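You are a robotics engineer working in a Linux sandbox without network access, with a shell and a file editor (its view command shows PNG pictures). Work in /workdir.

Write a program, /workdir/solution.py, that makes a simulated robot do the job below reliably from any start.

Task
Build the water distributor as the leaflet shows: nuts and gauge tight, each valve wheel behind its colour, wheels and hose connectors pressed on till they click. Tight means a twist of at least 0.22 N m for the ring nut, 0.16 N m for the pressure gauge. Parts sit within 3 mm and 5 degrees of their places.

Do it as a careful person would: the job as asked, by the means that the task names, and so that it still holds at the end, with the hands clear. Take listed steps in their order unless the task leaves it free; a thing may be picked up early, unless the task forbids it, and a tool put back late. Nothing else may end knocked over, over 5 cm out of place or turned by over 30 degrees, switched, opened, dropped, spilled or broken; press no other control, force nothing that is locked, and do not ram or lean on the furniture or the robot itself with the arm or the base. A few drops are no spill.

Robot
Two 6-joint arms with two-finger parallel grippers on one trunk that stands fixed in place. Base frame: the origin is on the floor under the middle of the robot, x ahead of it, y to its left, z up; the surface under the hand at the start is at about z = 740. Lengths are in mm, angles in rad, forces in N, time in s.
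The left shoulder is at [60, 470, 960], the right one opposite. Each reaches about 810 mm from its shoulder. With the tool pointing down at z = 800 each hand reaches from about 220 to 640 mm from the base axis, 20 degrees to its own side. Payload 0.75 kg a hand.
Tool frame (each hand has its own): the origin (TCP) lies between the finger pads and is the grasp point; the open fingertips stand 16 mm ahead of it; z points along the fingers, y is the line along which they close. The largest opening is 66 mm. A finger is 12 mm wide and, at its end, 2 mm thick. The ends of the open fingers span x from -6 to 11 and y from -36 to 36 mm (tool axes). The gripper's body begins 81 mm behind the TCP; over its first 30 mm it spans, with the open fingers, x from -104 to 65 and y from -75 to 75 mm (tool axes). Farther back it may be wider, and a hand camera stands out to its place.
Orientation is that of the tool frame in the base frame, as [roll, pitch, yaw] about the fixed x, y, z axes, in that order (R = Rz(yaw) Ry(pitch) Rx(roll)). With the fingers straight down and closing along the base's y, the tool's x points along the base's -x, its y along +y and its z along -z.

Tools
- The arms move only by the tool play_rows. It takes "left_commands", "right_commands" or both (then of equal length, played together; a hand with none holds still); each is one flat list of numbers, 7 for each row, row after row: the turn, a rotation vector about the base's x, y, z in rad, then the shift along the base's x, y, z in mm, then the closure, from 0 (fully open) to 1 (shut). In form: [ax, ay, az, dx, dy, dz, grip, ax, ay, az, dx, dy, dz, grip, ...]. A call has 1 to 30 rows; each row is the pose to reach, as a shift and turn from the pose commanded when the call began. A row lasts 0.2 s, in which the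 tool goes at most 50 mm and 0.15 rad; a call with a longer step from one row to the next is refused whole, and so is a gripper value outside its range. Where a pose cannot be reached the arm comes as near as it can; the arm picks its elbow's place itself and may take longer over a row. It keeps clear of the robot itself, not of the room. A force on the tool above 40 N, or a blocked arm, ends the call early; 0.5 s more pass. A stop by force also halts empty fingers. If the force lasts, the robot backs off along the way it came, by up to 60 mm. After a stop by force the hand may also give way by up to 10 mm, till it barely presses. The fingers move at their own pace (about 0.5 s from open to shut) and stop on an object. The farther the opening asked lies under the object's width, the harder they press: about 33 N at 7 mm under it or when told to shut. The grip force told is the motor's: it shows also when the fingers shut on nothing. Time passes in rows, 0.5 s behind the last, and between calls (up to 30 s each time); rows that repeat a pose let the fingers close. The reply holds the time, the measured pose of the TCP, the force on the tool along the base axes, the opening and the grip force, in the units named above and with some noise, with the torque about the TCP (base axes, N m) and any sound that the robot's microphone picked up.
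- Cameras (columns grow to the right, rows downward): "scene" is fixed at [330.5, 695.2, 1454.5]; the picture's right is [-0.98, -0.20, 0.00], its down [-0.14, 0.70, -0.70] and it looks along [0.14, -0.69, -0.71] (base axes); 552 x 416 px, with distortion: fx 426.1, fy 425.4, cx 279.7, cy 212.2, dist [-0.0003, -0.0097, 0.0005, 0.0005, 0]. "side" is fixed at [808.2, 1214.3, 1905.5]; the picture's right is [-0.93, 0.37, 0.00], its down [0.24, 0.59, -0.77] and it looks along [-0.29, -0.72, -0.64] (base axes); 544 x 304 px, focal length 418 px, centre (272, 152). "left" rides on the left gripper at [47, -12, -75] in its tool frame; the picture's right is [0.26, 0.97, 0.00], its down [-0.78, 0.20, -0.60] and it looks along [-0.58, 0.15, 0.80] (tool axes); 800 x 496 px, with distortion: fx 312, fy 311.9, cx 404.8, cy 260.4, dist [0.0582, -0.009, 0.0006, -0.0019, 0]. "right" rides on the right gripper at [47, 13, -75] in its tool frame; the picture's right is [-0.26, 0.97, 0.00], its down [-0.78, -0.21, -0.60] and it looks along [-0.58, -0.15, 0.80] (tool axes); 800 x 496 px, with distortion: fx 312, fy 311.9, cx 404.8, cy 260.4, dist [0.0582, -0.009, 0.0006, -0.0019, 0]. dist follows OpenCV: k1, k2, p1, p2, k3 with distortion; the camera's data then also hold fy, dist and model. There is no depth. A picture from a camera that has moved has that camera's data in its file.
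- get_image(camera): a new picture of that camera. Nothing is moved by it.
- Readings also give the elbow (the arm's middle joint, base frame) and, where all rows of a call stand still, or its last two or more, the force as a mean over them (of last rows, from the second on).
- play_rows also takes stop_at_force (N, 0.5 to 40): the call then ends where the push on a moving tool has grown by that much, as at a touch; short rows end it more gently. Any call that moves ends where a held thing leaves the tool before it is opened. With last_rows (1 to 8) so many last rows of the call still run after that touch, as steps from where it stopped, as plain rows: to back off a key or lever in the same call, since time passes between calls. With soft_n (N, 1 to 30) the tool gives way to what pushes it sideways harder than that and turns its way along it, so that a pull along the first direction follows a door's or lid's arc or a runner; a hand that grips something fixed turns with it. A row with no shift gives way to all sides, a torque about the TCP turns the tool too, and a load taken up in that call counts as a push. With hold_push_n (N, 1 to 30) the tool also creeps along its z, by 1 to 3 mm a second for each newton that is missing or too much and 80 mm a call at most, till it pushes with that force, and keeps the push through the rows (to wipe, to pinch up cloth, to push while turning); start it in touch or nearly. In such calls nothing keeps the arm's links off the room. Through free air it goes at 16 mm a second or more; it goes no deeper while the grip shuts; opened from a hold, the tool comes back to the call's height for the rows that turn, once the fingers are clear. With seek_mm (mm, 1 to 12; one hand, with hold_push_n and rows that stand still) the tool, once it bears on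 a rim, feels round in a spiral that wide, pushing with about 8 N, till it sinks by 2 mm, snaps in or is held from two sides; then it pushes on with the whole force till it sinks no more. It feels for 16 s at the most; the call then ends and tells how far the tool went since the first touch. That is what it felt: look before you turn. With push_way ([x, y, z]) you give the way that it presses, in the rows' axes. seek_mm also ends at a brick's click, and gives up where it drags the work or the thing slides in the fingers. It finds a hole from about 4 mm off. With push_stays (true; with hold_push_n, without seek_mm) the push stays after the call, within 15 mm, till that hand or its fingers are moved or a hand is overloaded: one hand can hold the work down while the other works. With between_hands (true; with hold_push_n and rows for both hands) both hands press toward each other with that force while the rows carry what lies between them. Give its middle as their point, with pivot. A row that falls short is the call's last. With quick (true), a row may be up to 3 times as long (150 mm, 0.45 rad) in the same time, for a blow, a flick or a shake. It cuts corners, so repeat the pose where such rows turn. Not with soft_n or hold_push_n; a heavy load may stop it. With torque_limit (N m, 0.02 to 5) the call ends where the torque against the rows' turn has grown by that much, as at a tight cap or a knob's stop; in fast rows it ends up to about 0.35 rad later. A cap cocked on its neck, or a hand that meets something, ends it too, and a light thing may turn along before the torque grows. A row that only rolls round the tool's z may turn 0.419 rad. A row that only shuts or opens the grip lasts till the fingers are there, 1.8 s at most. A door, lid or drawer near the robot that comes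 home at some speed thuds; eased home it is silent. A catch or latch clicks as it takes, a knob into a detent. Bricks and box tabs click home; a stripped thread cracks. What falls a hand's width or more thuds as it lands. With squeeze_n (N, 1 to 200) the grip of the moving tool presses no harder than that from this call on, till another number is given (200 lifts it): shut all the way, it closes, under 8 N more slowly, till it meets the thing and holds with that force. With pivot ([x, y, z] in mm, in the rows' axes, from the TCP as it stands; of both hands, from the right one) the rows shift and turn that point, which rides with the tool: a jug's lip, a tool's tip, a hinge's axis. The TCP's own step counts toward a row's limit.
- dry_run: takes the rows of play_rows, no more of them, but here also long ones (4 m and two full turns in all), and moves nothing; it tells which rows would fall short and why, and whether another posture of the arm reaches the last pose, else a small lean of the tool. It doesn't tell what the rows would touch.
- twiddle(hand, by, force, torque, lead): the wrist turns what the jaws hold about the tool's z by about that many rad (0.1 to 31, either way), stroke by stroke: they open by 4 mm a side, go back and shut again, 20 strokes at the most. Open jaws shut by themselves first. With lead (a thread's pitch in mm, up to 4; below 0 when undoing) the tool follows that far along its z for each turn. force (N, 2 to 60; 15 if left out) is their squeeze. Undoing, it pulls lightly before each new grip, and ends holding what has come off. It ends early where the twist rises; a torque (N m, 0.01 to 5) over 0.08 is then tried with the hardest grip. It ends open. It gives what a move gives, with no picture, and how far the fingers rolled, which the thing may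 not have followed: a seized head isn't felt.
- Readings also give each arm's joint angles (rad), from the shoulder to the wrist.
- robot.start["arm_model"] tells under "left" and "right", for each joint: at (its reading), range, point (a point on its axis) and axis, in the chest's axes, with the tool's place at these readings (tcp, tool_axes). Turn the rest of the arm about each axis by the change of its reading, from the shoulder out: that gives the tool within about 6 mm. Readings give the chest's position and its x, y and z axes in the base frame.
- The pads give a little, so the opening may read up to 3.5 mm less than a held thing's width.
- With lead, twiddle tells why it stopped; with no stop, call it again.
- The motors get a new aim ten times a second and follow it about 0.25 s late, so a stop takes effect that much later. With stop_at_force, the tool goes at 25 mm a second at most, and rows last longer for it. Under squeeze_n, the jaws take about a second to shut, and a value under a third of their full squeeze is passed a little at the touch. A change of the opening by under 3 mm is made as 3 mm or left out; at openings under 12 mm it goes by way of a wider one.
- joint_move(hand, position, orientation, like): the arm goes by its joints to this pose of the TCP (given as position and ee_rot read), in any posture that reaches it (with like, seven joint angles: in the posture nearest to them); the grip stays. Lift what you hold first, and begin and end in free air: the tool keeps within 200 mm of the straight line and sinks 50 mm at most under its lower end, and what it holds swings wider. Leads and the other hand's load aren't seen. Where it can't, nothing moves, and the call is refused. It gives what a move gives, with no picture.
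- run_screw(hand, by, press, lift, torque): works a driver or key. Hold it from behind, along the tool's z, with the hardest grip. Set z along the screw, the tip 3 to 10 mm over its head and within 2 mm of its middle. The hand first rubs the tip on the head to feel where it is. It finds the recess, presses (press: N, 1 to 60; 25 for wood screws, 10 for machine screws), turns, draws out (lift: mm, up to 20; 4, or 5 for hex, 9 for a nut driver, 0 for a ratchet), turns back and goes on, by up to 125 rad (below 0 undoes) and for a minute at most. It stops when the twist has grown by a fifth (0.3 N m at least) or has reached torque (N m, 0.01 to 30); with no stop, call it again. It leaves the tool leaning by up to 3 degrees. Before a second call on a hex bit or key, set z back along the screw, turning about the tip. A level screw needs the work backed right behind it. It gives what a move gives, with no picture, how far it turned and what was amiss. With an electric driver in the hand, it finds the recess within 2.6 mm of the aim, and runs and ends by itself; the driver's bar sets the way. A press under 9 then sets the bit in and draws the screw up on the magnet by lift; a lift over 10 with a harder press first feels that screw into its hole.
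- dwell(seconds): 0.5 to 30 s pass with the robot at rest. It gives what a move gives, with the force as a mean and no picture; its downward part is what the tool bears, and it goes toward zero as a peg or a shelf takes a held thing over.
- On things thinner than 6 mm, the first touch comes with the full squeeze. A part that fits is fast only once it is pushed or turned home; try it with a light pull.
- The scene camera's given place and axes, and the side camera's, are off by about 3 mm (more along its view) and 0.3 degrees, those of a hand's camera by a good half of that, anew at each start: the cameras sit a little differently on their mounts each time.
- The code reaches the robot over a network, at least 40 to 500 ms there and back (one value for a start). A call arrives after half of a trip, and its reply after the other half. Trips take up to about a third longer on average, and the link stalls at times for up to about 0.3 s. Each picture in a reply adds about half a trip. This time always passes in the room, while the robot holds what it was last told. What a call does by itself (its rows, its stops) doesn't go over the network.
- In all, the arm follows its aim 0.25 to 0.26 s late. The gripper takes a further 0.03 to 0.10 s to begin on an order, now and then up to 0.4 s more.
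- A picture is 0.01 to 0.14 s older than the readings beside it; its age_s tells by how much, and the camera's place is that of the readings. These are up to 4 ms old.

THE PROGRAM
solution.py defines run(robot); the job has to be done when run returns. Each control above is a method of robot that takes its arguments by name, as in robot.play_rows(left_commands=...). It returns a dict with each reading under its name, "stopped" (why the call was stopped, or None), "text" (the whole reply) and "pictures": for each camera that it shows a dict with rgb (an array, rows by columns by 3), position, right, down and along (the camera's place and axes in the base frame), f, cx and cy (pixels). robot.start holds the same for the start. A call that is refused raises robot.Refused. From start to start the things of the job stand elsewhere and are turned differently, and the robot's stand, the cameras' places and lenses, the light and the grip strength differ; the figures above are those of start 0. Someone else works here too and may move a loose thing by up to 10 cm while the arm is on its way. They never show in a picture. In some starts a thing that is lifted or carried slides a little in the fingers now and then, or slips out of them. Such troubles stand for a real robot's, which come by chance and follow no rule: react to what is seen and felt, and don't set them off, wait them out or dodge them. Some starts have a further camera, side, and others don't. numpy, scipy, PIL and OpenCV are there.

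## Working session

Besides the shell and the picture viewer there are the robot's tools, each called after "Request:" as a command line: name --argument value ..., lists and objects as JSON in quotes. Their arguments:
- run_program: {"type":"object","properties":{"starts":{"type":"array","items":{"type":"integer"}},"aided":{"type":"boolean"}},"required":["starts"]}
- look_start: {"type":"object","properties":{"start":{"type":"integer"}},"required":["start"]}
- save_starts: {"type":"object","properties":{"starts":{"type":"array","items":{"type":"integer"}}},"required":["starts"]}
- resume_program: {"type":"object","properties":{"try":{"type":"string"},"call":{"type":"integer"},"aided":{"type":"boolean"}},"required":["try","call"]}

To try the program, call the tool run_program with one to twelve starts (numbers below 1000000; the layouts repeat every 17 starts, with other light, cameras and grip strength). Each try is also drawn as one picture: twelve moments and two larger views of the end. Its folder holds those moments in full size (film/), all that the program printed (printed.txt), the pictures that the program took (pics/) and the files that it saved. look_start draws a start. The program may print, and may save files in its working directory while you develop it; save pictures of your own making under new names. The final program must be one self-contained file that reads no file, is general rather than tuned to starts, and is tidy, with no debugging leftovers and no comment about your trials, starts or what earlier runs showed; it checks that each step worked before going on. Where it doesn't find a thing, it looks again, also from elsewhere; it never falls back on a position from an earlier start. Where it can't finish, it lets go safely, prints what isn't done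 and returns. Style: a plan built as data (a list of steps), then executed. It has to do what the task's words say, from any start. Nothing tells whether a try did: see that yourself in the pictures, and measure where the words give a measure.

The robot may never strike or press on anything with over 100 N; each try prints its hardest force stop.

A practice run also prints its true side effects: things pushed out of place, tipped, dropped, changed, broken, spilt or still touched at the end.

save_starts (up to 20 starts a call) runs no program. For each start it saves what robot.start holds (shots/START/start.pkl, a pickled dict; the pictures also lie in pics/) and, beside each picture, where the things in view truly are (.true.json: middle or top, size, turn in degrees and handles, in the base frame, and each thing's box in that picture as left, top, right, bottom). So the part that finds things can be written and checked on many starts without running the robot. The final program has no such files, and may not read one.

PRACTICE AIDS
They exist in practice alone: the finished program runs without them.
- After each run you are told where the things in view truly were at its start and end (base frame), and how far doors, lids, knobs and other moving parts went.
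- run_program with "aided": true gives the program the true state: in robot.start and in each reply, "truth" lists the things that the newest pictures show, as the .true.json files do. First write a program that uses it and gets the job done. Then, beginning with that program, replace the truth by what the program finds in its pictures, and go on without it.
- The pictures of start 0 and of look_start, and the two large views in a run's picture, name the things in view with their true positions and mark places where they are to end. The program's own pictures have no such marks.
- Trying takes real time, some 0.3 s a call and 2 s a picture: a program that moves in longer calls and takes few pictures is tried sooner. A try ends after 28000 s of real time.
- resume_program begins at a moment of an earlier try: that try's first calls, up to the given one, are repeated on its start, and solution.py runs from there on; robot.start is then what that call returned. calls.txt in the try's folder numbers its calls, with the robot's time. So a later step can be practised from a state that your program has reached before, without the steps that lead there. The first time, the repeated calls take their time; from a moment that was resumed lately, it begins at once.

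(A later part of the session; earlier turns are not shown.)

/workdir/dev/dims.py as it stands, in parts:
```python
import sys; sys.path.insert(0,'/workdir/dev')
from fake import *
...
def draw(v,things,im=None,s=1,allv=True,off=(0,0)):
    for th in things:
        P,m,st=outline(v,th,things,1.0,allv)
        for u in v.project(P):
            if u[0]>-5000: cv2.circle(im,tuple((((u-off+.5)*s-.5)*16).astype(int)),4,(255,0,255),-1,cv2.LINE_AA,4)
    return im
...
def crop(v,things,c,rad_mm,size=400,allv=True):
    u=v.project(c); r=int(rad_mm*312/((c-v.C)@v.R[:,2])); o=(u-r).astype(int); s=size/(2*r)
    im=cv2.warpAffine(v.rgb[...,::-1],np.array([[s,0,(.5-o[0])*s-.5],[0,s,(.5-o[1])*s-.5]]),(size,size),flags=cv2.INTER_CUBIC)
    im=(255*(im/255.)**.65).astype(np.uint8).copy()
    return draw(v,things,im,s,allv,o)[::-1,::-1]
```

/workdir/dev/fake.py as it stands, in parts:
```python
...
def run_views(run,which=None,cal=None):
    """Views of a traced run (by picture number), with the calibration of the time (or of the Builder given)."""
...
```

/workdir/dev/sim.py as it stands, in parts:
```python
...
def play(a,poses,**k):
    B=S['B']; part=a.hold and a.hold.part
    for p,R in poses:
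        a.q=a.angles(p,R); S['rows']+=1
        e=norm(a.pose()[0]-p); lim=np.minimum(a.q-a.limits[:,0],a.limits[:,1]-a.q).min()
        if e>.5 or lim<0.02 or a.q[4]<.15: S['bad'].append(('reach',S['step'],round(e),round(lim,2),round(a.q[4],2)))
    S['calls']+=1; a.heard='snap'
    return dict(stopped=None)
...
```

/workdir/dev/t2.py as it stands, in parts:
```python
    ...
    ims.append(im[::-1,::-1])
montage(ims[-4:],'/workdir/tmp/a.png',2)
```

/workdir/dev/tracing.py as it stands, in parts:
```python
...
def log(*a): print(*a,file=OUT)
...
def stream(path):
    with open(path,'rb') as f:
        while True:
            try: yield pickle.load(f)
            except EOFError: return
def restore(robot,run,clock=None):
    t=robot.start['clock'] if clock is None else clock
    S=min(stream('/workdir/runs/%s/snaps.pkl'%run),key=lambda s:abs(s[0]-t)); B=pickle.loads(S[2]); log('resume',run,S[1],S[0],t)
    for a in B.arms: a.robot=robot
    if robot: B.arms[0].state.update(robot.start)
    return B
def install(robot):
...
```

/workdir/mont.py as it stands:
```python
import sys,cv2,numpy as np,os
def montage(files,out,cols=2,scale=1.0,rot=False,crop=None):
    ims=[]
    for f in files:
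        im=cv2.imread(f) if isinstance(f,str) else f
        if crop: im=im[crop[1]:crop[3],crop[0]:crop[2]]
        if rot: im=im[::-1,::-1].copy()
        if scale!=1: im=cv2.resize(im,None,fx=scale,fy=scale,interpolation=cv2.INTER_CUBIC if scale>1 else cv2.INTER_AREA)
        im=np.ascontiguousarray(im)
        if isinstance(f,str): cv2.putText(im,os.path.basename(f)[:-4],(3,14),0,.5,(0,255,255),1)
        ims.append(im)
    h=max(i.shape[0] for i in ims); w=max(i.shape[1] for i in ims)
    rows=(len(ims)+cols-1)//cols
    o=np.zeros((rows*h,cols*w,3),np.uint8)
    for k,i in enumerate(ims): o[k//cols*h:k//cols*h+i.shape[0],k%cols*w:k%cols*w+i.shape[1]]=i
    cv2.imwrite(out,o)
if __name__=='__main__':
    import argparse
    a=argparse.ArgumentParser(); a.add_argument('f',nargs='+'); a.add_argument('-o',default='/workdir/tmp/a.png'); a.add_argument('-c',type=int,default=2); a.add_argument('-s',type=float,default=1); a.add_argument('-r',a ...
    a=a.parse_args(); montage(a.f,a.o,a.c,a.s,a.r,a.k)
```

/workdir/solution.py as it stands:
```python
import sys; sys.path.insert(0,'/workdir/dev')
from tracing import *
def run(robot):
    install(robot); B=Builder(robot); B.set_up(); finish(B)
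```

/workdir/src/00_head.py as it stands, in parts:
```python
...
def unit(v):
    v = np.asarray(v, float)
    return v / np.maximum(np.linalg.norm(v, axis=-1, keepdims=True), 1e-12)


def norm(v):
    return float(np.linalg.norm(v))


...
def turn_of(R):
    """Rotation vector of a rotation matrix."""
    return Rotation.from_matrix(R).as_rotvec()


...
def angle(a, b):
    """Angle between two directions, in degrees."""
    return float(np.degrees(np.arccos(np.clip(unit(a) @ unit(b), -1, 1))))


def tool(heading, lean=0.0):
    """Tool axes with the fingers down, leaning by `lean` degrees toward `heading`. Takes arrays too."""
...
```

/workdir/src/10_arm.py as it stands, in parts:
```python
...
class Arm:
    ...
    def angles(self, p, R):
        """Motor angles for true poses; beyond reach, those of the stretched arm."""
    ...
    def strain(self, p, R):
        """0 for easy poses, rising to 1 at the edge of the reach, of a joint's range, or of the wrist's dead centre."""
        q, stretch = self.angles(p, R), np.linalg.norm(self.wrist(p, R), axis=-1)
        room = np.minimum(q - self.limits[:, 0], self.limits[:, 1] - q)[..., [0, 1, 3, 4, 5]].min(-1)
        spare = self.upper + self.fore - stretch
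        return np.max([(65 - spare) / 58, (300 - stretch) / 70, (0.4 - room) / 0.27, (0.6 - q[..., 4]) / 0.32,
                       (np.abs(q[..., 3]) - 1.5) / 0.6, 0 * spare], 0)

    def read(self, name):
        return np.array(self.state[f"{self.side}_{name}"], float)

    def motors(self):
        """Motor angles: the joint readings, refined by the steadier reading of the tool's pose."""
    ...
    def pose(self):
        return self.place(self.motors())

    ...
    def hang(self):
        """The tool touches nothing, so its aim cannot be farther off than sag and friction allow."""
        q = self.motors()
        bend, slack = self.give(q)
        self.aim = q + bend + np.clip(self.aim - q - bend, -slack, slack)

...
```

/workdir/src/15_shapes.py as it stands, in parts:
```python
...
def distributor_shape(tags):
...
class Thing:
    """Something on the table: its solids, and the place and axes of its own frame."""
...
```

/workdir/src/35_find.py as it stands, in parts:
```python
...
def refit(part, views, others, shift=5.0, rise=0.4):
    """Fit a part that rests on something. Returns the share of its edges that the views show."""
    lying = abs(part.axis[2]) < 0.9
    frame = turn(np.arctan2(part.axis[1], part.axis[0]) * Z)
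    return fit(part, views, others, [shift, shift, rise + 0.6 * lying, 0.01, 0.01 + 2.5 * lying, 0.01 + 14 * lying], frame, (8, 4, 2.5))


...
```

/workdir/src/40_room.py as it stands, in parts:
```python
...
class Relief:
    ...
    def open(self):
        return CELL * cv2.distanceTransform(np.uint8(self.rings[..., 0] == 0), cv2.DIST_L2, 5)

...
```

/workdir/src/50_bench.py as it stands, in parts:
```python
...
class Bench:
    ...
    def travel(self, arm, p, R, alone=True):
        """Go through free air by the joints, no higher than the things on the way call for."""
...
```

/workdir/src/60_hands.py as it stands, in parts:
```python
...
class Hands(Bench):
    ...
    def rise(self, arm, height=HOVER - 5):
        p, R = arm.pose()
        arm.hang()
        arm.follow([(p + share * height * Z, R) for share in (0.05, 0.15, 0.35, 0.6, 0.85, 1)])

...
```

```bash
cd /workdir && awk '/> put_on/{f=1} f' runs/032_start5/out.txt | head -90 | cut -c1-200
```

```text
> put_on insert 1
SNAP insert 1 147.6 cpu 21
 > fetch insert [422]
  > pick insert[262.5 235.  740.2] t0 <L [262. 235. 767.] h0 l-4 s-4 sw0 r-1 c0.2/0.2>
   . 170 R11 [ 265.4 -420.3  949.3] h-0.2 l-0.2 F [ 0.  0. -3.] T [-0.04 -0.05 -0.04] w66.0 
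   . 174 L12 [261.6 235.7 817.6] h-0.1 l-3.9 F [-3.  4.  1.] T [ 0.08  0.03 -0.12] w66.0 
   . pic 30 left 
     fit insert d [ 0.52  0.1  -0.  ] [ 0. -0.  0.] e0.96
   . 176 L3 [261.7 235.6 817.2] h-0.1 l-4.0 F [-3.  5.  1.] T [-0.02  0.    0.08] w27.0 
   . 180 L10 [264.2 234.5 767.7] h-0.2 l-3.8 F [ 0. -1.  3.] T [0.03 0.02 0.06] w27.0 
   . 181 L2 [263.6 235.  767.7] h-0.2 l-4.0 F [0. 0. 1.] T [-0.08 -0.05 -0.03] w27.0 
   . 183 L3 [263.8 235.  767.5] h-0.2 l-3.8 F [ 2. -2.  5.] T [ 0.14  0.14 -0.04] w12.7 
   . 185 L7 [259.7 236.1 782.8] h-0.6 l-4.2 F [ 0. -1. -4.] T [-0.09 -0.02 -0.02] w12.7 
  > carry L [422]
   . 192 L30 [438.8 129.6 817.3] h-155.4 l-1.1 F [-6.  5.  0.] T [-0.06 -0.05  0.07] w12.7 
   . 195 L11 seat[ 0.  -0.8 45.8] h165.1 l-3.6 F [-8.  6. -1.] T [-0.03 -0.03  0.1 ] w12.7 
   > measure L
    . pic 31 left 
      fit insert d [-1.01  0.07 -0.14] [ 0.71  2.53 -0.  ] e0.96
     pinch [3.65 0.21 9.51] slant -6.4 y 0.0
   > refit_base (View)
      fit distributor d [ 0.18 -0.02 -0.02] [ 0.   -0.    0.24] e0.89
   < refit_base True
  < carry <L [478. 116. 806.] h165 l-4 s-4 sw0 r-1 c0.2/0.2>
 < fetch (L <L [478. 116. 806.] h165 l-4 s-4 sw0 r-1 c0.2/0.2>)
 > engage L insert 1 165.00
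  . 199 L9 seat[ 4.4 -1.2 15.7] h165.0 l-6.9 F [-0.  2.  5.] T [0.09 0.13 0.  ] w12.7 
  . 201 L6 seat[ 4.  -1.5 15.9] h165.1 l-7.0 F [-0.  1.  5.] T [0.11 0.08 0.01] w12.7 
  . 203 L6 seat[ 1.7 -0.8 15. ] h165.0 l-6.9 F [ 2. -1.  8.] T [0.14 0.09 0.04] w12.7 
  . 205 L6 seat[ 0.  -1.1 14.4] h165.0 l-6.9 F [-1.  1.  5.] T [0.06 0.1  0.03] w12.7 
  . 208 L6 seat[-0.7 -0.9 13.3] h164.8 l-6.8 F [-1.  2.  3.] T [-0.01 -0.03  0.04] w12.7 
  . 210 L6 seat[-1.2 -0.3 13.3] h164.8 l-6.6 F [-3.  2.  4.] T [0.04 0.09 0.01] w12.7 
  . 212 L6 seat[ 1.4 -0.9 39.5] h164.8 l-6.2 F [-0. -0. -3.] T [-0.06 -0.04 -0.08] w12.7 
  > measure L
   . pic 32 left 
     fit insert d [-0.4  -0.    0.41] [ 0.49  1.67 -0.01] e0.83
    pinch [4.12 0.33 9.16] slant -8.2 y 0.1
  > refit_base (View)
     fit distributor d [-0.02 -0.18 -0.02] [ 0.   -0.   -0.01] e0.91
  < refit_base True
  . 215 L9 seat[ 3.3  1.  16.4] h165.1 l-9.2 F [0. 0. 2.] T [ 0.03  0.14 -0.02] w12.7 
  . 218 L6 seat[ 1.6  0.6 16. ] h164.9 l-9.1 F [ 1. -1.  3.] T [0.01 0.07 0.01] w12.7 
  . 220 L6 seat[ 0.6  0.2 16. ] h164.9 l-9.0 F [-0. -1.  2.] T [0.04 0.01 0.07] w12.7 
  . 222 L6 seat[ 0.6  1.  15.9] h165.0 l-9.3 F [ 1. -1.  1.] T [ 0.    0.07 -0.03] w12.7 
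  . 224 L6 seat[-1.8  1.6 15.4] h164.6 l-9.0 F [-2.  2.  1.] T [-0.04 -0.01 -0.03] w12.7 
  . 226 L6 seat[-2.4  1.1 15.1] h164.9 l-8.8 F [-2.  2.  0.] T [ 0.01 -0.02 -0.06] w12.7 
  . 229 L6 seat[ 2.5 -1.8 44.1] h165.2 l-8.8 F [ 1. -0. -4.] T [-0.03 -0.04 -0.04] w12.7 
  > measure L
   . pic 33 left 
     fit insert d [0.01 0.02 0.23] [-0.11 -0.83  0.01] e0.96
    pinch [3.78 0.36 8.88] slant -7.3 y 0.2
  > refit_base (View)
     fit distributor d [ 0.02  0.1  -0.01] [ 0.   -0.    0.01] e0.91
  < refit_base True
  . 232 L9 seat[ 0.6  1.6 16.5] h164.6 l-8.3 F [ 1. -1.  2.] T [ 0.    0.04 -0.06] w12.7 
  . 234 L6 seat[-0.4  0.4 15.7] h165.3 l-7.9 F [ 0. -0.  2.] T [0.01 0.06 0.04] w12.7 
  . 236 L6 seat[ 1.3 -2.  15.7] h165.1 l-8.2 F [ 1. -1.  3.] T [-0.01  0.09  0.01] w12.7 
  . 239 L6 seat[-1.3 -1.2 15.2] h165.0 l-8.2 F [ 1. -1.  2.] T [ 0.06  0.08 -0.01] w12.7 
  . 241 L6 seat[-1.2  0.2 15.9] h165.0 l-8.1 F [-1. -1.  2.] T [0.04 0.04 0.06] w12.7 
  . 243 L6 seat[-0.6  1.9 16.5] h165.0 l-8.1 F [-0. -1.  2.] T [ 0.03  0.06 -0.01] w12.7 
  . 245 L6 seat[ 3.1 -1.5 43.7] h165.4 l-7.9 F [-0.  1. -3.] T [-0.01 -0.04 -0.01] w12.7 
  > measure L
   . pic 34 left 
     fit insert d [ 0.04  0.08 -0.14] [ 0.02 -0.34  0.01] e0.92
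    pinch [3.63 0.32 9.01] slant -7.0 y 0.3
  > refit_base (View)
     fit distributor d [-0.02  0.15 -0.02] [ 0.   -0.   -0.01] e0.90
  < refit_base True
  . 249 L9 seat[-1.5 -2.1 15.8] h165.0 l-7.5 F [ 1. -0.  2.] T [0.03 0.05 0.05] w12.7 
  . 251 L6 seat[-1.1 -2.  16. ] h164.8 l-7.5 F [ 0. -1.  2.] T [ 0.08  0.05 -0.07] w12.7 
  . 253 L6 seat[-0.9 -2.5 15.9] h164.8 l-7.5 F [-1.  1.  3.] T [0.08 0.01 0.03] w12.7 
  . 255 L6 seat[-0.1 -1.8 15.5] h164.8 l-7.6 F [-1.  1.  2.] T [ 0.   -0.01  0.06] w12.7 
  . 257 L6 seat[ 1.4  0.8 16. ] h164.9 l-7.8 F [ 1. -2.  4.] T [0.06 0.07 0.06] w12.7 
  . 260 L6 seat[-1.9 -0.1 15.1] h165.0 l-7.6 F [ 1. -1.  2.] T [ 0.02  0.05 -0.04] w12.7 
  . 262 L6 seat[ 0.4 -2.6 42.7] h164.9 l-7.2 F [ 1.  0. -4.] T [-0.03 -0.04  0.07] w12.7 
  > measure L
   . pic 35 left 
     fit insert d [-0.18 -0.25  0.77] [ 0.03 -0.11  0.  ] e1.00
    pinch [3.57 0.64 8.23] slant -6.9 y 0.3
  > refit_base (View)
     fit distributor d [-0.03 -0.1  -0.01] [ 0.   -0.   -0.01] e0.91
  < refit_base True
 ! engage the insert does not go on
! put_on the insert does not go on
> recover
 > carry L [14386]
  . 271 L30 [455.5 314.1 808.1] h-14.2 l-5.1 F [ 6. -3. -3.] T [ 0.05  0.03 -0.14] w12.7 
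  . 274 L7 [442.7 329.7 790.6] h-0.2 l-8.4 F [ 0. -0.  2.] T [-0.01  0.03 -0.03] w12.7 
  > measure L
   . pic 36 left 
```

```bash
cd /workdir && sed -n 26,101p dev/lib.py; for r in 019 020 021 022 023 024 025 026 027; do echo "== $r: $(grep -c . runs/${r}_start*/solution.py) $(grep -il 'poke' runs/${r}_start*/solution.py)"; done
```

```text
        Arm.call=call
    def snap(s):
        s.snaps[s.state['clock']]=pickle.dumps(([(a.aim,a.closure,a.held) for a in s.arms],s.T)); pickle.dump(s.snaps,open('snaps.pkl','wb'))
    def pic(s,a,tag=''):
        c=a if isinstance(a,str) else a.side
        r=s.robot.get_image(camera=c); s.truth=r.get('truth',s.truth)
        s.log.append(dict(cam=c,tag=tag,pic=r['pictures'][c],truth=s.truth,read={k:v for k,v in s.state.items() if k not in('pictures','text','truth')}))
        return None if isinstance(a,str) else View(a,r['pictures'][c])
    def save(s): pickle.dump(s.log,open('log.pkl','wb'))
    def show(s,a,tag=''):
        print(tag,a.side,a.pose()[0],'F',a.read('ft_force'),'T',a.read('ft_torque'),'w',a.width,a.read('gripper_force'),extra(s.state))
    def tru(s,name,near=None):
        T=[t for t in s.truth if name in t['name']]
        if near is not None: T.sort(key=lambda t:norm(np.array(t['centre'][:2])-near[:2]))
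        return T[0]
def load_things(run):
    return [Thing(k,p,R,distributor_shape([RED,BLUE,YELLOW,WHITE]) if k=='distributor' else None) for k,p,R in pickle.load(open(run+'/things.pkl','rb'))]
def rows(*steps): return [float(v) for s in steps for v in s]
def xpick(G,A,th,h,Tl,w,T,dbg=True):
    oth=[t for t in T if t is not th]
    def goal(): return np.array([th.p[0],th.p[1],741.3+h])-unit(Tl[:,0]*[1,1,0])*2.6/max(abs(Tl[2,2]),.5)
    A.fingers(w+26); A.move(goal()+[0,0,70],Tl); A.move(goal()+[0,0,45],Tl); v=G.pic(A,'above'); p0=th.p.copy(); th.p[2]=741.3
    s=fit(th,[v],oth,[6,6,.01,.01,.01,.01]); p=goal(); print('look',th.kind,th.p-p0,'%.2f'%s,end=' ')
    A.move(p,Tl,step=15); print('down',A.pose()[0]-p,end=' '); A.settle(p,Tl,within=1); print('settled',A.pose()[0]-p)
    A.fingers(0); p1,R1=A.pose(); loc=R1.T@(th.p-p1); Rl=R1.T@th.R; mid=loc+Rl@th.solids[0].middle; loc[1]-=mid[1]
    A.move(np.r_[p[:2],860],Tl); A.held=(th,loc,Rl); print('  w',A.width,'grasp',loc); xheld(G,A,T)
def xheld(G,A,T):
    th,loc,Rl=A.held; v=G.pic(A,'held'); th.p=v.p+v.tool@loc; th.R=v.tool@Rl
    s=fit(th,[v],[t for t in T if t is not th],[2,1,.5,1,4,.01],v.tool,(3,2))
    A.held=(th,v.tool.T@(th.p-v.p),v.tool.T@th.R); print('  held',A.held[1],'axis',np.degrees(A.held[2][:2,2]),'%.2f'%s)
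def xpose(A,p,Tl):
    """tool pose that puts held part upright with its origin at p"""
    th,loc,Rl=A.held; R=align(Tl@Rl[:,2],Z)@Tl; return p-R@loc,R
def xwhere(A):
    p,R=A.pose(); return p+R@A.held[1]
def xheld2(G,A,B,T):
    th,loc,Rl=A.held; v=G.pic(A,'held'); v2=G.pic(B,'held2'); oth=[t for t in T if t is not th]
    for vs,sp in (([v],[2,1,.5,1,4,.01]),([v],[2,1,2,1,4,.01]),([v,v2],[2,1,2,1,4,.01])):
        th.p=v.p+v.tool@loc; th.R=v.tool@Rl
        s=fit(th,vs,oth,sp,v.tool,(3,2))
        print('   ',len(vs),'views',v.tool.T@(th.p-v.p),'axis',np.degrees((v.tool.T@th.R)[:2,2]),'%.2f'%s)
    A.held=(th,v.tool.T@(th.p-v.p),v.tool.T@th.R)
def swung(A,pose,d):
    """pose turned about the wrist so that the held part shifts by d"""
    p,R=pose; w=p-A.hand*R[:,2]; tip=p+R@A.held[1]; S=align(tip-w,tip+d-w); return w+S@(p-w),S@R
def xmate(G,A,c,Tl,T,cap=0.9,sd=1.3,deep=4.5,inn=-2.4,n=25,up=5):
    """poke till in. c = origin of the part when it just meets the rim"""
    g=np.stack(np.meshgrid(*[np.arange(-5,5.01,.25)]*2),-1); P=np.exp(-.5*(g**2).sum(-1)/sd**2)
    A.move(*xpose(A,c+[0,0,25],Tl)); bias=np.zeros(2)
    for k in range(n):
        S=ndimage.gaussian_filter(P,4); d=g.reshape(-1,2)[S.argmax()]
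        Pp=lambda z:xpose(A,c+np.r_[d-bias,z],Tl)
        A.follow([Pp(z) for z in(up+6,up+6,up+2,up)],rest=0) if k==0 else None
        A.play([Pp(z) for z in((up+3,up+3,up,1,-deep) if k else (1,-deep))])
        e=xwhere(A)-c; print('   poke',k,d,e,A.read('ft_force'),extra(A.state))
        if e[2]<inn: return e
        bias+=.25*(e[:2]-d)
        P*=1-.9/(1+np.exp((np.linalg.norm(g-e[:2],axis=-1)-cap)/.2))
        if k%5==4:
            A.follow([Pp(z) for z in(8,16,16)]); xheld(G,A,T); A.follow([Pp(z) for z in(12,8,up)])
    A.move(*xpose(A,c+[0,0,25],Tl))
def xpress(G,A,c,Tl,zs,F=0):
    for z in zs:
        A.play([xpose(A,c+[0,0,z],Tl)],force=(0,0,-F)); print('   press',z,xwhere(A)-c,A.read('ft_force'),A.width,extra(A.state))
def xrelease(G,A,w,up=60):
    p,R=A.pose(); A.play([(p,R)]); print('   unload',A.pose()[0]-p,A.read('ft_force')); A.fingers(w); print('   open',A.pose()[0]-p,extra(A.state)); A.hang(); A.move(p+[0,0,up],R); A.held=None

def xhome(G,A,c,Tl,depth,Fs=(6,12,18,22,26,29)):
    for F in Fs:
        e=xwhere(A)-c
        r=A.play([xpose(A,c+[0,0,max(e[2]-2,depth-1)],Tl)],force=(0,0,-F)); print('   press',F,xwhere(A)-c,A.read('ft_force'),A.read('ft_torque'),A.width,extra(A.state))
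        if r['stopped'] or A.read('ft_force')[2]>31: break
def tr(G,name,c):
    t=G.tru(name,c); print('    truth',t['name'],t['centre'],'yaw',t['yaw'],'tilt',t['tilt'],t['foot_top_z'],{k:v for k,v in t.items() if k not in('name','centre','yaw','tilt','foot_top_z','size')})
def yawof(A):
    Rr=A.pose()[1]; return np.degrees(np.arctan2(-Rr[1,0],-Rr[0,0]))
== 019: 14 
== 020: 21 
== 021: 17 
== 022: 20 
== 023: 11 
== 024: 16 
== 025: 10 
== 026: 20 
== 027: 24 
```

```bash
cd /workdir && cat > dev/show.py <<'E'
"""show.py RUN pic[:radius] ... : crops of traced pictures around the held part or TCP, with the models drawn in."""
import sys; sys.path.insert(0,'/workdir/dev')
from dims import *
run=sys.argv[1]; args=[a for a in sys.argv[2:] if a[0]!='-']; ims=[]
nums=[int(a.split(':')[0]) for a in args]; arms,V=run_views(run,set(nums)); V={v.n:v for v in V}
for a in args:
    v=V[int(a.split(':')[0])]; T=[Thing(k,p,R,distributor_shape([RED,BLUE,YELLOW,WHITE]) if k=='distributor' else None) for k,p,R in v.e['things'] or [] if k!='leaflet']
    if v.e['hold']:
        k,p,R=v.e['hold']; h=Thing(k,v.p+v.tool@p,v.tool@R); old=min((t for t in T if t.kind==k),key=lambda t:norm(t.p-h.p)) if '-k' in sys.argv else None; T=[t for t in T if t is not old]+[h]
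    if '-n' in sys.argv: T=[]
    if ':' in a:
        x=a.split(':'); im=crop(v,T,v.p+(float(x[2]) if x[2:] else 25)*v.tool[:,2],float(x[1]),520,False).copy()
    else: im=draw(v,T,(255*(v.rgb[...,::-1]/255.)**.7).astype(np.uint8).copy(),1,False)[::-1,::-1].copy()
    cv2.putText(im,str(v.n),(5,22),0,.8,(0,255,255),2); ims.append(im)
montage(ims,'/workdir/tmp/a.png',3 if ':' in args[0] else 2)
E
python3 dev/show.py 032_start5 32:45:35 33:45:35 34:45:35
```

```text
(no output)
```

View /workdir/tmp/a.png

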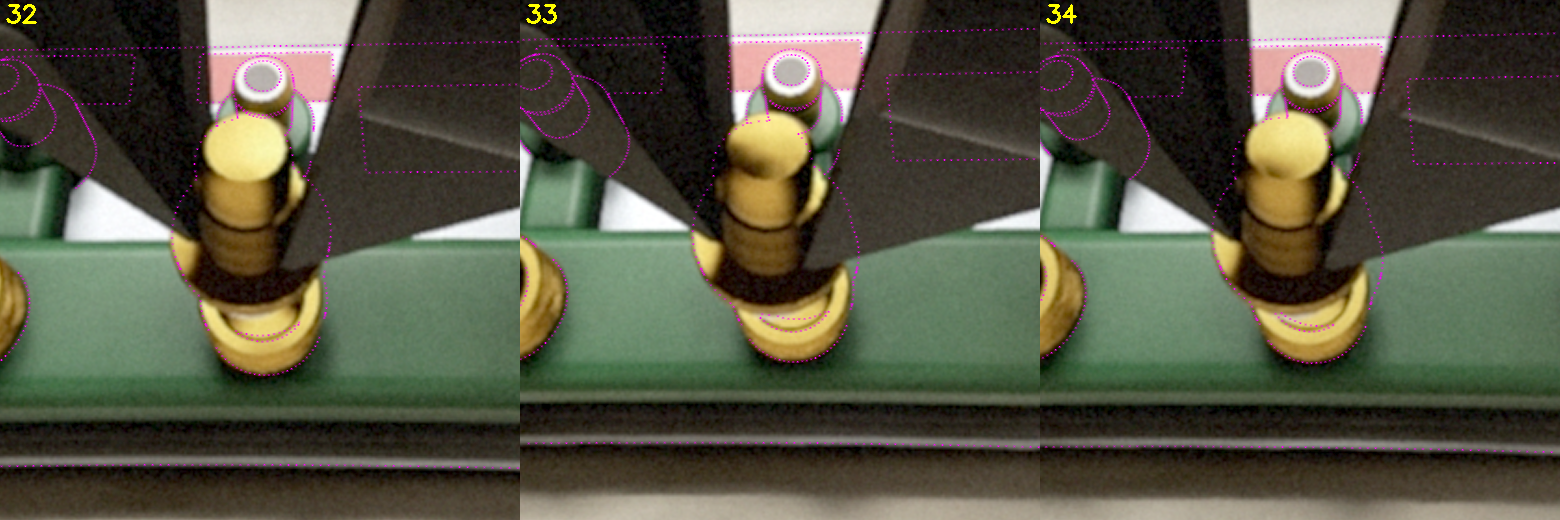

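```bash
cd /workdir && cat > tmp/x.py <<'E'
import sys; sys.path.insert(0,'/workdir/dev')
from dims import *
arms,V=run_views('032_start5',set(range(30,37)))
for v in V:
    T=v.e['truth']; d=[t for t in T if 'distrib' in t['name']]; D=[t for t in v.e['things'] if t[0]=='distributor'][0]
    print(v.n, d and (d[0]['centre'],d[0]['yaw']), D[1],np.degrees(turn_of(D[2])))
    if v.e['hold']:
        k,p,R=v.e['hold']; h=Thing(k,v.p+v.tool@p,v.tool@R); t=min(T,key=lambda t:norm(t['centre']-h.middle)); print('    ',h.middle,angle(h.axis,Z),t)
E
python3 tmp/x.py; sed -n '/> put_on/,$p' runs/032_start5/out.txt | grep -A28 'engage L' | tail -29 | cut -c1-120; cat runs/019_start5/solution.py runs/020_start5/solution.py; grep poke runs/0{19,20,21}_start5/out.txt | cut -c1-110 | head -30
```

```text
30 ([444.0, 48.0, 767.0], -91.0) [443.3   48.42 739.98] [  0.     0.   -90.72]
31 ([444.0, 48.0, 767.0], -91.0) [443.3   48.42 739.98] [  0.     0.   -90.72]
     [478.44 115.17 845.73] 0.18025574041649253 {'name': 'valve insert', 'centre': [480.0, 114.0, 845.0], 'size': [24.0, 24.0, 42.0], 'yaw': -58.0, 'tilt': 0, 'foot_top_z': [824.0, 866.0]}
32 ([444.0, 48.0, 767.0], -91.0) [443.48  48.4  739.98] [  0.     0.   -90.48]
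     [479.76 115.2  839.45] 0.19578285496436834 {'name': 'valve insert', 'centre': [481.0, 114.0, 839.0], 'size': [24.0, 24.0, 42.0], 'yaw': -59.0, 'tilt': 4, 'foot_top_z': [817.0, 861.0]}
33 ([444.0, 48.0, 767.0], -91.0) [443.46  48.22 739.98] [  0.     0.   -90.49]
     [480.57 114.25 844.13] 0.697890026892846 {'name': 'valve insert', 'centre': [482.0, 113.0, 843.0], 'size': [24.0, 24.0, 42.0], 'yaw': -59.0, 'tilt': 7, 'foot_top_z': [820.0, 866.0]}
34 ([444.0, 48.0, 767.0], -91.0) [443.48  48.33 739.99] [  0.     0.   -90.47]
     [481.17 114.78 843.72] 0.7942219287866674 {'name': 'valve insert', 'centre': [483.0, 114.0, 842.0], 'size': [24.0, 24.0, 42.0], 'yaw': -59.0, 'tilt': 7, 'foot_top_z': [820.0, 865.0]}
35 ([444.0, 48.0, 767.0], -91.0) [443.46  48.47 739.98] [  0.     0.   -90.48]
     [478.63 113.74 842.72] 0.40572948202238035 {'name': 'valve insert', 'centre': [480.0, 112.0, 842.0], 'size': [24.0, 24.0, 42.0], 'yaw': -60.0, 'tilt': 6, 'foot_top_z': [819.0, 864.0]}
36 ([444.0, 48.0, 767.0], -91.0) [443.43  48.38 739.99] [  0.     0.   -90.49]
     [443.28 329.73 811.56] 1.4883088048340791 {'name': 'valve insert', 'centre': [446.0, 328.0, 809.0], 'size': [24.0, 24.0, 42.0], 'yaw': 135.0, 'tilt': 7, 'foot_top_z': [786.0, 832.0]}
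 > engage L insert 1 165.00
  . 469 L9 seat[ 4.4 -4.6 18.9] h164.8 l-4.5 F [ 1. -1. 13.] T [0.13 0.17 0.06] w12.7 
  . 471 L6 seat[ 1.5 -1.3 16.3] h164.9 l-3.9 F [-2.  2.  9.] T [0.17 0.22 0.08] w12.7 
  . 474 L6 seat[ 0.6 -0.8 15.5] h165.0 l-3.7 F [-4.  3.  9.] T [0.16 0.14 0.01] w12.7 
  . 476 L6 seat[ 0.6 -0.7 15.1] h165.0 l-3.7 F [-2. -1.  8.] T [0.21 0.19 0.  ] w12.7 
  . 478 L6 seat[-0.  -0.9 13.8] h164.9 l-3.8 F [ 0. -0. 10.] T [0.19 0.18 0.06] w12.7 
  . 480 L6 seat[-0.8  0.  14.3] h164.8 l-3.5 F [-2.  1.  7.] T [0.09 0.18 0.03] w12.7 
  . 482 L6 seat[ 1.6 -2.1 39.1] h164.9 l-3.3 F [-0. -0. -5.] T [-0.04  0.    0.03] w12.7 
  > measure L
   . pic 69 left 
     fit insert d [-0.11 -0.04 -0.63] [ 1.05  3.51 -0.  ] e0.76
    pinch [3.67 0.38 7.93] slant -6.9 y 0.0
  > refit_base (View)
     fit distributor d [-0.04  0.03 -0.02] [ 0.   -0.    0.06] e0.89
  < refit_base True
  . 486 L9 seat[ 1.8 -0.  18.4] h164.8 l-8.0 F [-0.  1.  6.] T [0.06 0.08 0.03] w12.7 
  . 488 L6 seat[ 0.5 -0.2 17.6] h164.8 l-7.8 F [-3.  2.  5.] T [0.1  0.1  0.09] w12.7 
  . 490 L6 seat[ 0.8 -0.5 17.5] h164.5 l-8.1 F [ 1. -1.  8.] T [0.17 0.11 0.03] w12.7 
  . 492 L6 seat[ 0.6  0.5 18. ] h164.5 l-8.1 F [-1. -1.  5.] T [ 0.12  0.08 -0.05] w12.7 
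  . 495 L6 seat[-0.7 -0.  16.5] h164.6 l-7.9 F [-2.  0.  3.] T [0.   0.08 0.05] w12.7 
  . 497 L6 seat[-0.5  0.5 17. ] h164.4 l-7.9 F [-1. -2.  4.] T [0.05 0.07 0.08] w12.7 
  . 499 L6 seat[ 2.1 -2.4 43.1] h164.9 l-7.5 F [ 1.  0. -4.] T [ 0.02 -0.06 -0.1 ] w12.7 
  > measure L
   . pic 70 left 
     fit insert d [-1.1   0.11 -0.23] [ 0.43  1.28 -0.01] e0.96
    pinch [3.19 0.6  8.1 ] slant -8.2 y 0.1
  > refit_base (View)
     fit distributor d [ 0.16  0.02 -0.02] [ 0.   -0.   -0.04] e0.91
  < refit_base True
import sys; sys.path.insert(0,'/workdir/dev')
from lib import *
def run(robot):
    G=Rig(robot,'/workdir/runs/004_start5/cal.pkl'); L,R=G.arms
    T=load_things('/workdir/runs/004_start5'); D=T[0]
    Tl=tool(-20); th=T[4]; c=D.at(SOCKETS[0])
    L.held=(th,np.array([1.42,.62,34.74]),align(Z,[np.sin(rad(1.77)),0,-1])); L.hang()
    p,Rr=L.pose(); print(xwhere(L)-c); xheld(G,L,T); print(G.tru('insert',c))
    for F in (5,10,15,20,25,30,33):
        e=xwhere(L)-c
        L.play([xpose(L,c+[0,0,e[2]-1],Tl)],force=(0,0,-F)); print('   press',F,xwhere(L)-c,L.read('ft_force'),L.read('ft_torque'),L.width,extra(L.state))
    xheld(G,L,T); print(G.tru('insert',c))
    xrelease(G,L,40); G.pic(L); print(G.tru('insert',c))
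    G.save()
import sys; sys.path.insert(0,'/workdir/dev')
from lib import *
def run(robot):
    G=Rig(robot,'/workdir/runs/004_start5/cal.pkl'); L,R=G.arms
    T=G.T; D=T[0]
    Tl=tool(-20); th=T[4]
    xpick(G,L,th,36,Tl,13,T)
    c=D.at(SOCKETS[0]); L.move(*xpose(L,c+[0,0,60],Tl)); xheld(G,L,T)
    e=xmate(G,L,c,Tl,T)
    if e is not None:
        xhome(G,L,c+np.r_[e[:2]*.5,0],Tl,-14.5)
        xrelease(G,L,40); th.p=c-[0,0,14]; th.R=np.eye(3)
        G.pic(L,'seated'); tr(G,'insert',c); tr(G,'distrib',c)
        th=T[5]; xpick(G,L,th,19,Tl,35,T)
        L.move(*xpose(L,c+[0,0,60],Tl)); xheld(G,L,T)
        e=xmate(G,L,c+[0,0,16],Tl,T,cap=1.6,deep=6,inn=-3.5)
        print('clock',G.state['clock'])
        for z in (8,4,0,-4,-8,-12):
            L.play([xpose(L,c+[0,0,z],Tl)]); print('  nut',z,xwhere(L)-c,L.read('ft_force'),extra(L.state),G.state['clock'])
        xheld(G,L,T); tr(G,'nut',c)
    G.save()
runs/020_start5/out.txt:   poke 0 [0. 0.] [ 0.05 -0.3  -1.88] [-1.   1.3  5.7] 
runs/020_start5/out.txt:   poke 1 [0.  0.5] [-0.68 -0.27 -3.9 ] [ 1.3 -1.8  7.5] 
runs/020_start5/out.txt:   poke 0 [0. 0.] [ 0.27 -0.27 -7.21] [1.  0.2 1.9] 
```

```bash
cd /workdir && cat > tmp/x.py <<'E'
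import sys; sys.path.insert(0,'/workdir/dev')
from dims import *
arms,V=run_views('032_start5',{30,31,36}); ims=[]
v=V[1]; k,p,R=v.e['hold']; h=Thing(k,v.p+v.tool@p,v.tool@R); c=h.at(24*Z)
ims.append(crop(v,[h],c,24,520,False))
fit(h,[v],[],[2.5,.5,2.5,.5,6,.5],v.tool,(6,3,2)); ims.append(crop(v,[h],c,24,520,False))
v=V[0]; t=[Thing(k,p,R) for k,p,R in v.e['things'] if k=='insert']; t=min(t,key=lambda t:norm(t.p-v.p)); refit(t,[v],[]); ims.append(crop(v,[t],t.middle,28,520,True))
montage(ims,'tmp/a.png',3)
E
python3 tmp/x.py
```

```text
(no output)
```

View /workdir/tmp/a.png

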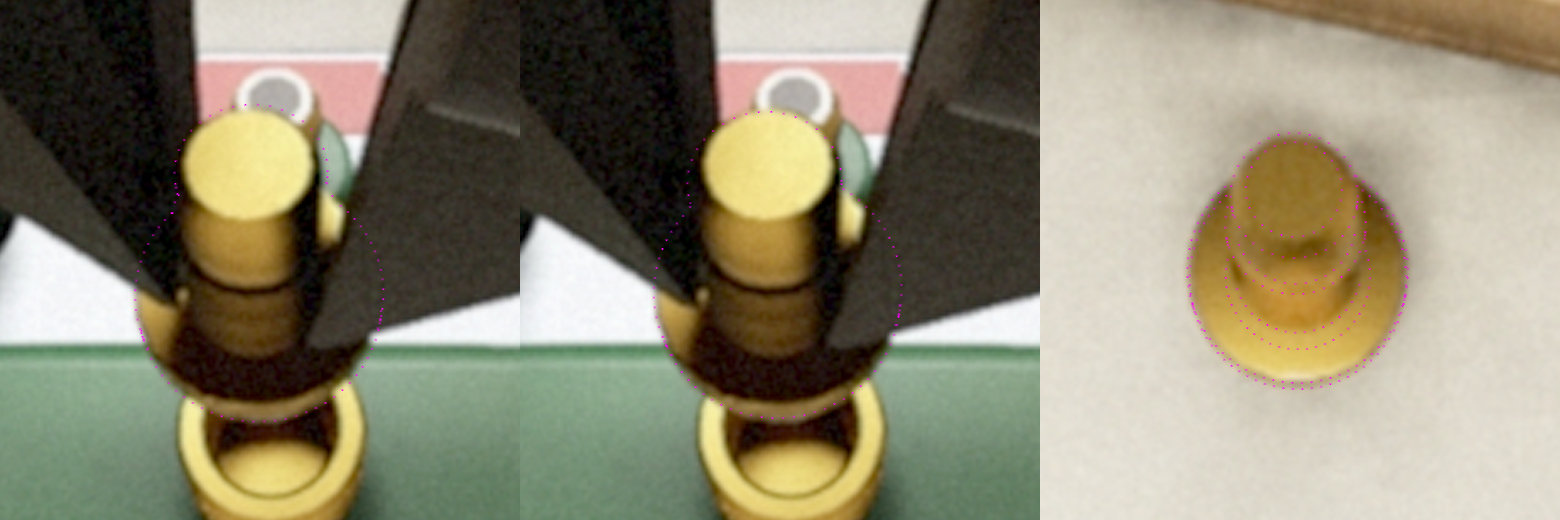

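```bash
cd /workdir && cat > dev/callno.py <<'E'
import sys; sys.path.insert(0,'/workdir/dev')
from tracing import *
import re
run=sys.argv[1]; C=[l.split() for l in open(f'/workdir/runs/{run}/calls.txt')]
print(C[:2])
for s in stream(f'/workdir/runs/{run}/snaps.pkl'):
    best=None
    for l in open(f'/workdir/runs/{run}/calls.txt'):
        n=re.findall(r'[\d.]+',l)
        if len(n)>1 and any(abs(float(x)-s[0])<.06 for x in n[1:2]): best=n[0]
    print(s[1],s[0],'call',best,end='; ')
E
python3 dev/callno.py 032_start5
cat > solution.py <<'E'
import sys; sys.path.insert(0,'/workdir/dev')
from tracing import *
def run(robot):
    install(robot); B=restore(robot,'032_start5'); CUR['B']=B; D=[]
    rng=np.random.default_rng(0)
    oc=Arm.call
    def call(a,name,**k):
        q0=a.motors(); r=oc(a,name,**k); D.append(dict(side=a.side,q0=q0,aim=a.aim.copy(),q=a.motors(),F=a.read('ft_force'),tag=CUR.get('tag'),goal=CUR.get('goal'),pose=a.pose())); return r
    Arm.call=call
    for k,pt,h,l in ((0,(478,116),165,-4),(0,(478,116),-40,0),(0,(478,-16),-45,28),(0,(530,0),-45,40),(0,(400,200),-10,-20),(0,(420,60),-40,56),(1,(478,-82),45,8),(1,(520,-20),50,36),(1,(420,50),60,40),(1,(440,-200),200,-44)):
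        a=B.arms[k]; R=tool(h,l); P=lambda d:(np.r_[pt,850.]+d-R@PAD,R)
        if a.strain(*P(0))>.95: log('skip',pt); continue
        CUR['tag']=None; B.travel(a,*P(30*Z))
        for dab in range(8):
            d=np.r_[rng.normal(0,1,2),0]*(dab>0); heights=(8,8,5,1,-5.5) if dab else (18,12,9,9,7,5,1,-5.5)
            CUR['tag']=(k,pt,h,l,dab); CUR['goal']=P(d-5.5*Z)
            a.play([P(d+z*Z) for z in heights]); e=a.pose()[0]-CUR['goal'][0]; out=unit((P(0)[0]-a.shoulder)*[1,1,0])
            log('DAB',pt,h,l,dab,'rad %.1f tan %.1f z %.1f'%(e@out,e@np.cross(Z,out),e[2]),np.degrees(a.motors()-a.angles(*CUR['goal'])))
        CUR['tag']=None; a.hang(); B.rise(a)
    pickle.dump(D,open('D.pkl','wb'))
E
```

```text
[['1', '1.4', 's', 'play_rows'], ['2', '5.6', 's', 'play_rows']]
insert 1 147.6 call 63; insert 1 427.7 call 176; end 532.1 call 222; 
```

Request:
resume_program --try "032_start5" --call 63 --aided true

```text
start 5: the program ran to its end; ended at 358 s after 84 calls; force stops 0; side effects: none; picture: runs/033_start5/film.png
truly, at the start (base frame, mm): water distributor middle [444.0, 48.0, 767.0], turned -91.0 degrees; valve insert middle [429.0, 484.0, 761.0], turned 47.0 degrees; valve insert middle [567.0, 24.0, 761.0], turned 123.0 degrees; valve insert middle [265.0, 235.0, 761.0], turned 138.0 degrees; valve insert middle [427.0, 263.0, 761.0], turned 41.0 degrees; ring nut middle [313.0, 19.0, 747.0], turned 46.0 degrees; ring nut middle [296.0, -45.0, 747.0], turned -83.0 degrees; ring nut middle [399.0, -173.0, 747.0], turned -109.0 degrees; ring nut middle [305.0, -141.0, 747.0], turned -57.0 degrees; pressure gauge middle [298.0, 315.0, 755.0], turned -59.0 degrees; red valve wheel middle [500.0, 386.0, 749.0],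 turned -59.0 degrees; blue valve wheel middle [373.0, 304.0, 749.0], turned 6.0 degrees; yellow valve wheel middle [519.0, 287.0, 749.0], turned -117.0 degrees; white valve wheel middle [309.0, 389.0, 749.0], turned -74.0 degrees; hose connector middle [550.0, -69.0, 762.0], turned -85.0 degrees; hose connector middle [361.0, -295.0, 762.0], turned -74.0 degrees
truly, at the end (base frame, mm): water distributor middle [444.0, 48.0, 767.0], turned -91.0 degrees; valve insert middle [429.0, 484.0, 761.0], turned 47.0 degrees; valve insert middle [567.0, 24.0, 761.0], turned 123.0 degrees; valve insert middle [265.0, 235.0, 761.0], turned 138.0 degrees; valve insert middle [427.0, 263.0, 761.0], turned 41.0 degrees; ring nut middle [313.0, 19.0, 747.0], turned 46.0 degrees; ring nut middle [296.0, -45.0, 747.0], turned -83.0 degrees; ring nut middle [399.0, -173.0, 747.0], turned -109.0 degrees; ring nut middle [305.0, -141.0, 747.0], turned -57.0 degrees; pressure gauge middle [298.0, 315.0, 755.0], turned -59.0 degrees; red valve wheel middle [500.0, 386.0, 749.0], turned -59.0 degrees; blue valve wheel middle [373.0, 304.0, 749.0], turned 6.0 degrees; yellow valve wheel middle [519.0, 287.0, 749.0], turned -117.0 degrees; white valve wheel middle [309.0, 389.0, 749.0], turned -74.0 degrees; hose connector middle [550.0, -69.0, 762.0], turned -85.0 degrees; hose connector middle [361.0, -295.0, 762.0], turned -74.0 degrees
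```

```bash
cd /workdir && grep DAB runs/033*/out.txt | cut -c5-
```

```text
(478, 116) 165 -4 0 rad 2.0 tan -0.4 z 1.2 [ 0.02  0.23 -0.65  0.06  0.24 -0.47]
(478, 116) 165 -4 1 rad 2.5 tan -0.0 z 0.0 [ 0.07  0.47 -0.87 -0.21  0.29 -0.19]
(478, 116) 165 -4 2 rad 3.0 tan 0.1 z 1.1 [ 0.02  0.25 -0.66 -0.11 -0.02 -0.26]
(478, 116) 165 -4 3 rad 2.9 tan -2.2 z 0.4 [ 0.2   0.42 -0.84  0.08  0.14 -0.29]
(478, 116) 165 -4 4 rad 2.7 tan -0.4 z 1.4 [ 0.05  0.35 -0.92 -0.03  0.36 -0.32]
(478, 116) 165 -4 5 rad 1.6 tan -2.1 z 0.6 [ 0.19  0.27 -0.61  0.08  0.26 -0.4 ]
(478, 116) 165 -4 6 rad 1.9 tan 0.1 z 1.5 [ 0.04  0.15 -0.57 -0.13  0.2  -0.02]
(478, 116) 165 -4 7 rad 3.0 tan -0.8 z 1.1 [ 0.06  0.38 -0.91  0.07  0.25 -0.1 ]
(478, 116) -40 0 0 rad 2.0 tan 0.2 z -2.6 [ 0.07  0.36 -0.17 -0.26 -0.53  0.22]
(478, 116) -40 0 1 rad 2.1 tan 0.0 z -2.8 [-0.01  0.42 -0.25  0.02 -0.48 -0.06]
(478, 116) -40 0 2 rad 2.2 tan 0.2 z -2.7 [-0.    0.54 -0.47 -0.03 -0.28  0.06]
(478, 116) -40 0 3 rad 1.7 tan 1.9 z -3.8 [-0.11  0.53 -0.24 -0.23 -0.45  0.06]
(478, 116) -40 0 4 rad 2.2 tan 0.5 z -2.6 [-0.03  0.35 -0.14 -0.05 -0.64  0.14]
(478, 116) -40 0 5 rad 2.0 tan 1.9 z -2.6 [-0.22  0.3  -0.05  0.07 -0.68 -0.03]
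(478, 116) -40 0 6 rad 1.5 tan 1.5 z -3.3 [-0.12  0.52 -0.33 -0.1  -0.27  0.09]
(478, 116) -40 0 7 rad 2.1 tan 1.5 z -1.8 [-0.17  0.46 -0.51  0.04 -0.16  0.01]
(478, -16) -45 28 0 rad 0.1 tan 0.3 z 0.4 [ 0.07 -0.09  0.15 -0.45 -0.19  0.04]
(478, -16) -45 28 1 rad 0.8 tan -1.3 z 0.5 [ 0.1  -0.14  0.33  0.03 -0.66  0.25]
(478, -16) -45 28 2 rad 1.0 tan 0.9 z 0.7 [-0.   -0.04  0.08 -0.42 -0.42  0.47]
(478, -16) -45 28 3 rad 1.0 tan -1.6 z 0.8 [ 0.07 -0.07  0.11  0.31 -0.47 -0.15]
(478, -16) -45 28 4 rad 0.6 tan 1.3 z 1.5 [-0.02 -0.11  0.   -0.46 -0.13  0.39]
(478, -16) -45 28 5 rad 1.5 tan -1.6 z 1.0 [ 0.1   0.04 -0.16  0.2  -0.28 -0.15]
(478, -16) -45 28 6 rad 0.2 tan 0.4 z -0.2 [-0.02 -0.1   0.31 -0.08 -0.47 -0.  ]
(478, -16) -45 28 7 rad 0.2 tan -1.7 z 0.8 [ 0.12 -0.23  0.4   0.11 -0.55 -0.31]
(530, 0) -45 40 0 rad 0.7 tan 0.9 z 2.4 [-0.02 -0.14 -0.15 -0.48  0.1   0.32]
(530, 0) -45 40 1 rad 0.4 tan 1.8 z 1.0 [-0.09 -0.03 -0.1  -0.47  0.07  0.82]
(530, 0) -45 40 2 rad 0.9 tan -0.8 z 2.3 [ 0.03 -0.11 -0.14  0.3  -0.02 -0.07]
(530, 0) -45 40 3 rad 0.7 tan 1.7 z 1.7 [-0.08 -0.14  0.08 -0.48 -0.3   0.49]
(530, 0) -45 40 4 rad 0.6 tan -0.1 z 1.3 [ 0.06 -0.09  0.01 -0.41 -0.17  0.3 ]
(530, 0) -45 40 5 rad 1.1 tan 2.2 z 2.5 [-0.16 -0.1  -0.16 -0.21 -0.07  0.07]
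(530, 0) -45 40 6 rad 0.6 tan 1.9 z 1.6 [-0.14 -0.13  0.06 -0.24 -0.24  0.68]
(530, 0) -45 40 7 rad 0.6 tan 0.7 z 1.7 [ 0.07 -0.14  0.05 -0.94 -0.21  0.7 ]
(400, 200) -10 -20 0 rad -1.0 tan 2.0 z 0.7 [-0.2  -0.04 -0.03 -0.16  0.35  0.65]
(400, 200) -10 -20 1 rad -0.9 tan -0.3 z 0.9 [ 0.04  0.06 -0.21 -0.04  0.59  0.29]
(400, 200) -10 -20 2 rad -1.2 tan 2.5 z 0.2 [-0.31 -0.11  0.19 -0.04  0.12  0.31]
(400, 200) -10 -20 3 rad -0.7 tan 1.2 z -0.1 [-0.09  0.05 -0.03 -0.16  0.22  0.32]
(400, 200) -10 -20 4 rad -1.5 tan 1.4 z -0.2 [-0.15 -0.12  0.29 -0.1   0.02  0.48]
(400, 200) -10 -20 5 rad -1.0 tan 1.2 z 0.6 [-0.15  0.08 -0.16 -0.04  0.52  0.51]
(400, 200) -10 -20 6 rad -0.8 tan 1.5 z 0.1 [-0.11  0.04 -0.06 -0.21  0.3   0.51]
(400, 200) -10 -20 7 rad -1.0 tan 0.2 z 0.5 [ 0.03 -0.09  0.09 -0.14  0.19  0.25]
(478, -82) 45 8 0 rad 1.8 tan -1.2 z 1.7 [-0.08 -0.15 -0.   -0.13 -0.44 -0.16]
(478, -82) 45 8 1 rad 1.5 tan -0.4 z 1.0 [ 0.   -0.16  0.14 -0.13 -0.54 -0.17]
(478, -82) 45 8 2 rad 1.3 tan 0.6 z -0.1 [ 0.1   0.    0.07 -0.14 -0.47 -0.08]
(478, -82) 45 8 3 rad 1.8 tan 0.1 z 0.8 [ 0.05  0.05 -0.2  -0.14 -0.27 -0.12]
(478, -82) 45 8 4 rad 1.9 tan -0.4 z 1.2 [-0.    0.03 -0.26 -0.12 -0.2  -0.27]
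(478, -82) 45 8 5 rad 1.9 tan 0.1 z 1.5 [ 0.05  0.02 -0.3  -0.12 -0.15 -0.33]
(478, -82) 45 8 6 rad 1.5 tan 0.5 z 0.7 [ 0.09 -0.12  0.14 -0.12 -0.58 -0.41]
(478, -82) 45 8 7 rad 1.4 tan -0.6 z 0.7 [-0.01 -0.07  0.03 -0.14 -0.42 -0.09]
(520, -20) 50 36 0 rad 1.4 tan 1.2 z 2.6 [ 0.1  -0.02 -0.43 -0.01  0.27 -0.11]
(520, -20) 50 36 1 rad 0.2 tan 1.1 z 1.4 [ 0.1  -0.1  -0.08 -0.03  0.13 -0.19]
(520, -20) 50 36 2 rad 0.7 tan 0.5 z 1.3 [ 0.04  0.   -0.24 -0.03  0.15 -0.24]
(520, -20) 50 36 3 rad 0.2 tan 1.8 z 2.6 [ 0.17 -0.29  0.12 -0.03 -0.11 -0.09]
(520, -20) 50 36 4 rad 0.7 tan 0.7 z 2.4 [ 0.11 -0.08 -0.35 -0.42  0.41  0.43]
(520, -20) 50 36 5 rad 0.7 tan 1.2 z 2.0 [ 0.12 -0.13 -0.08 -0.08 -0.02 -0.06]
(520, -20) 50 36 6 rad 0.9 tan 0.2 z 2.6 [ 0.02 -0.13 -0.18 -0.03  0.07 -0.18]
(520, -20) 50 36 7 rad 1.2 tan 1.0 z 3.2 [ 0.15 -0.1  -0.43 -0.45  0.36  0.36]
(420, 50) 60 40 0 rad 0.6 tan -0.2 z 1.5 [-0.01 -0.09 -0.05 -0.   -0.07 -0.07]
(420, 50) 60 40 1 rad 0.4 tan 0.4 z 1.3 [ 0.01 -0.05 -0.17  0.15  0.22 -0.27]
(420, 50) 60 40 2 rad 0.2 tan -1.3 z 2.6 [-0.03 -0.3   0.14 -0.67 -0.18  0.53]
(420, 50) 60 40 3 rad 0.3 tan -0.5 z 2.8 [-0.05 -0.27 -0.02  0.02  0.12 -0.16]
(420, 50) 60 40 4 rad -0.1 tan -0.0 z 2.3 [-0.03 -0.23 -0.05  0.13  0.29  0.07]
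(420, 50) 60 40 5 rad -0.2 tan 1.0 z 1.9 [ 0.04 -0.27  0.22  0.53 -0.14 -0.58]
(420, 50) 60 40 6 rad 0.3 tan 0.1 z 1.5 [-0.03 -0.14  0.04  0.36 -0.06 -0.63]
(420, 50) 60 40 7 rad 0.0 tan -1.0 z 2.2 [-0.13 -0.22 -0.05  0.19  0.26 -0.29]
```

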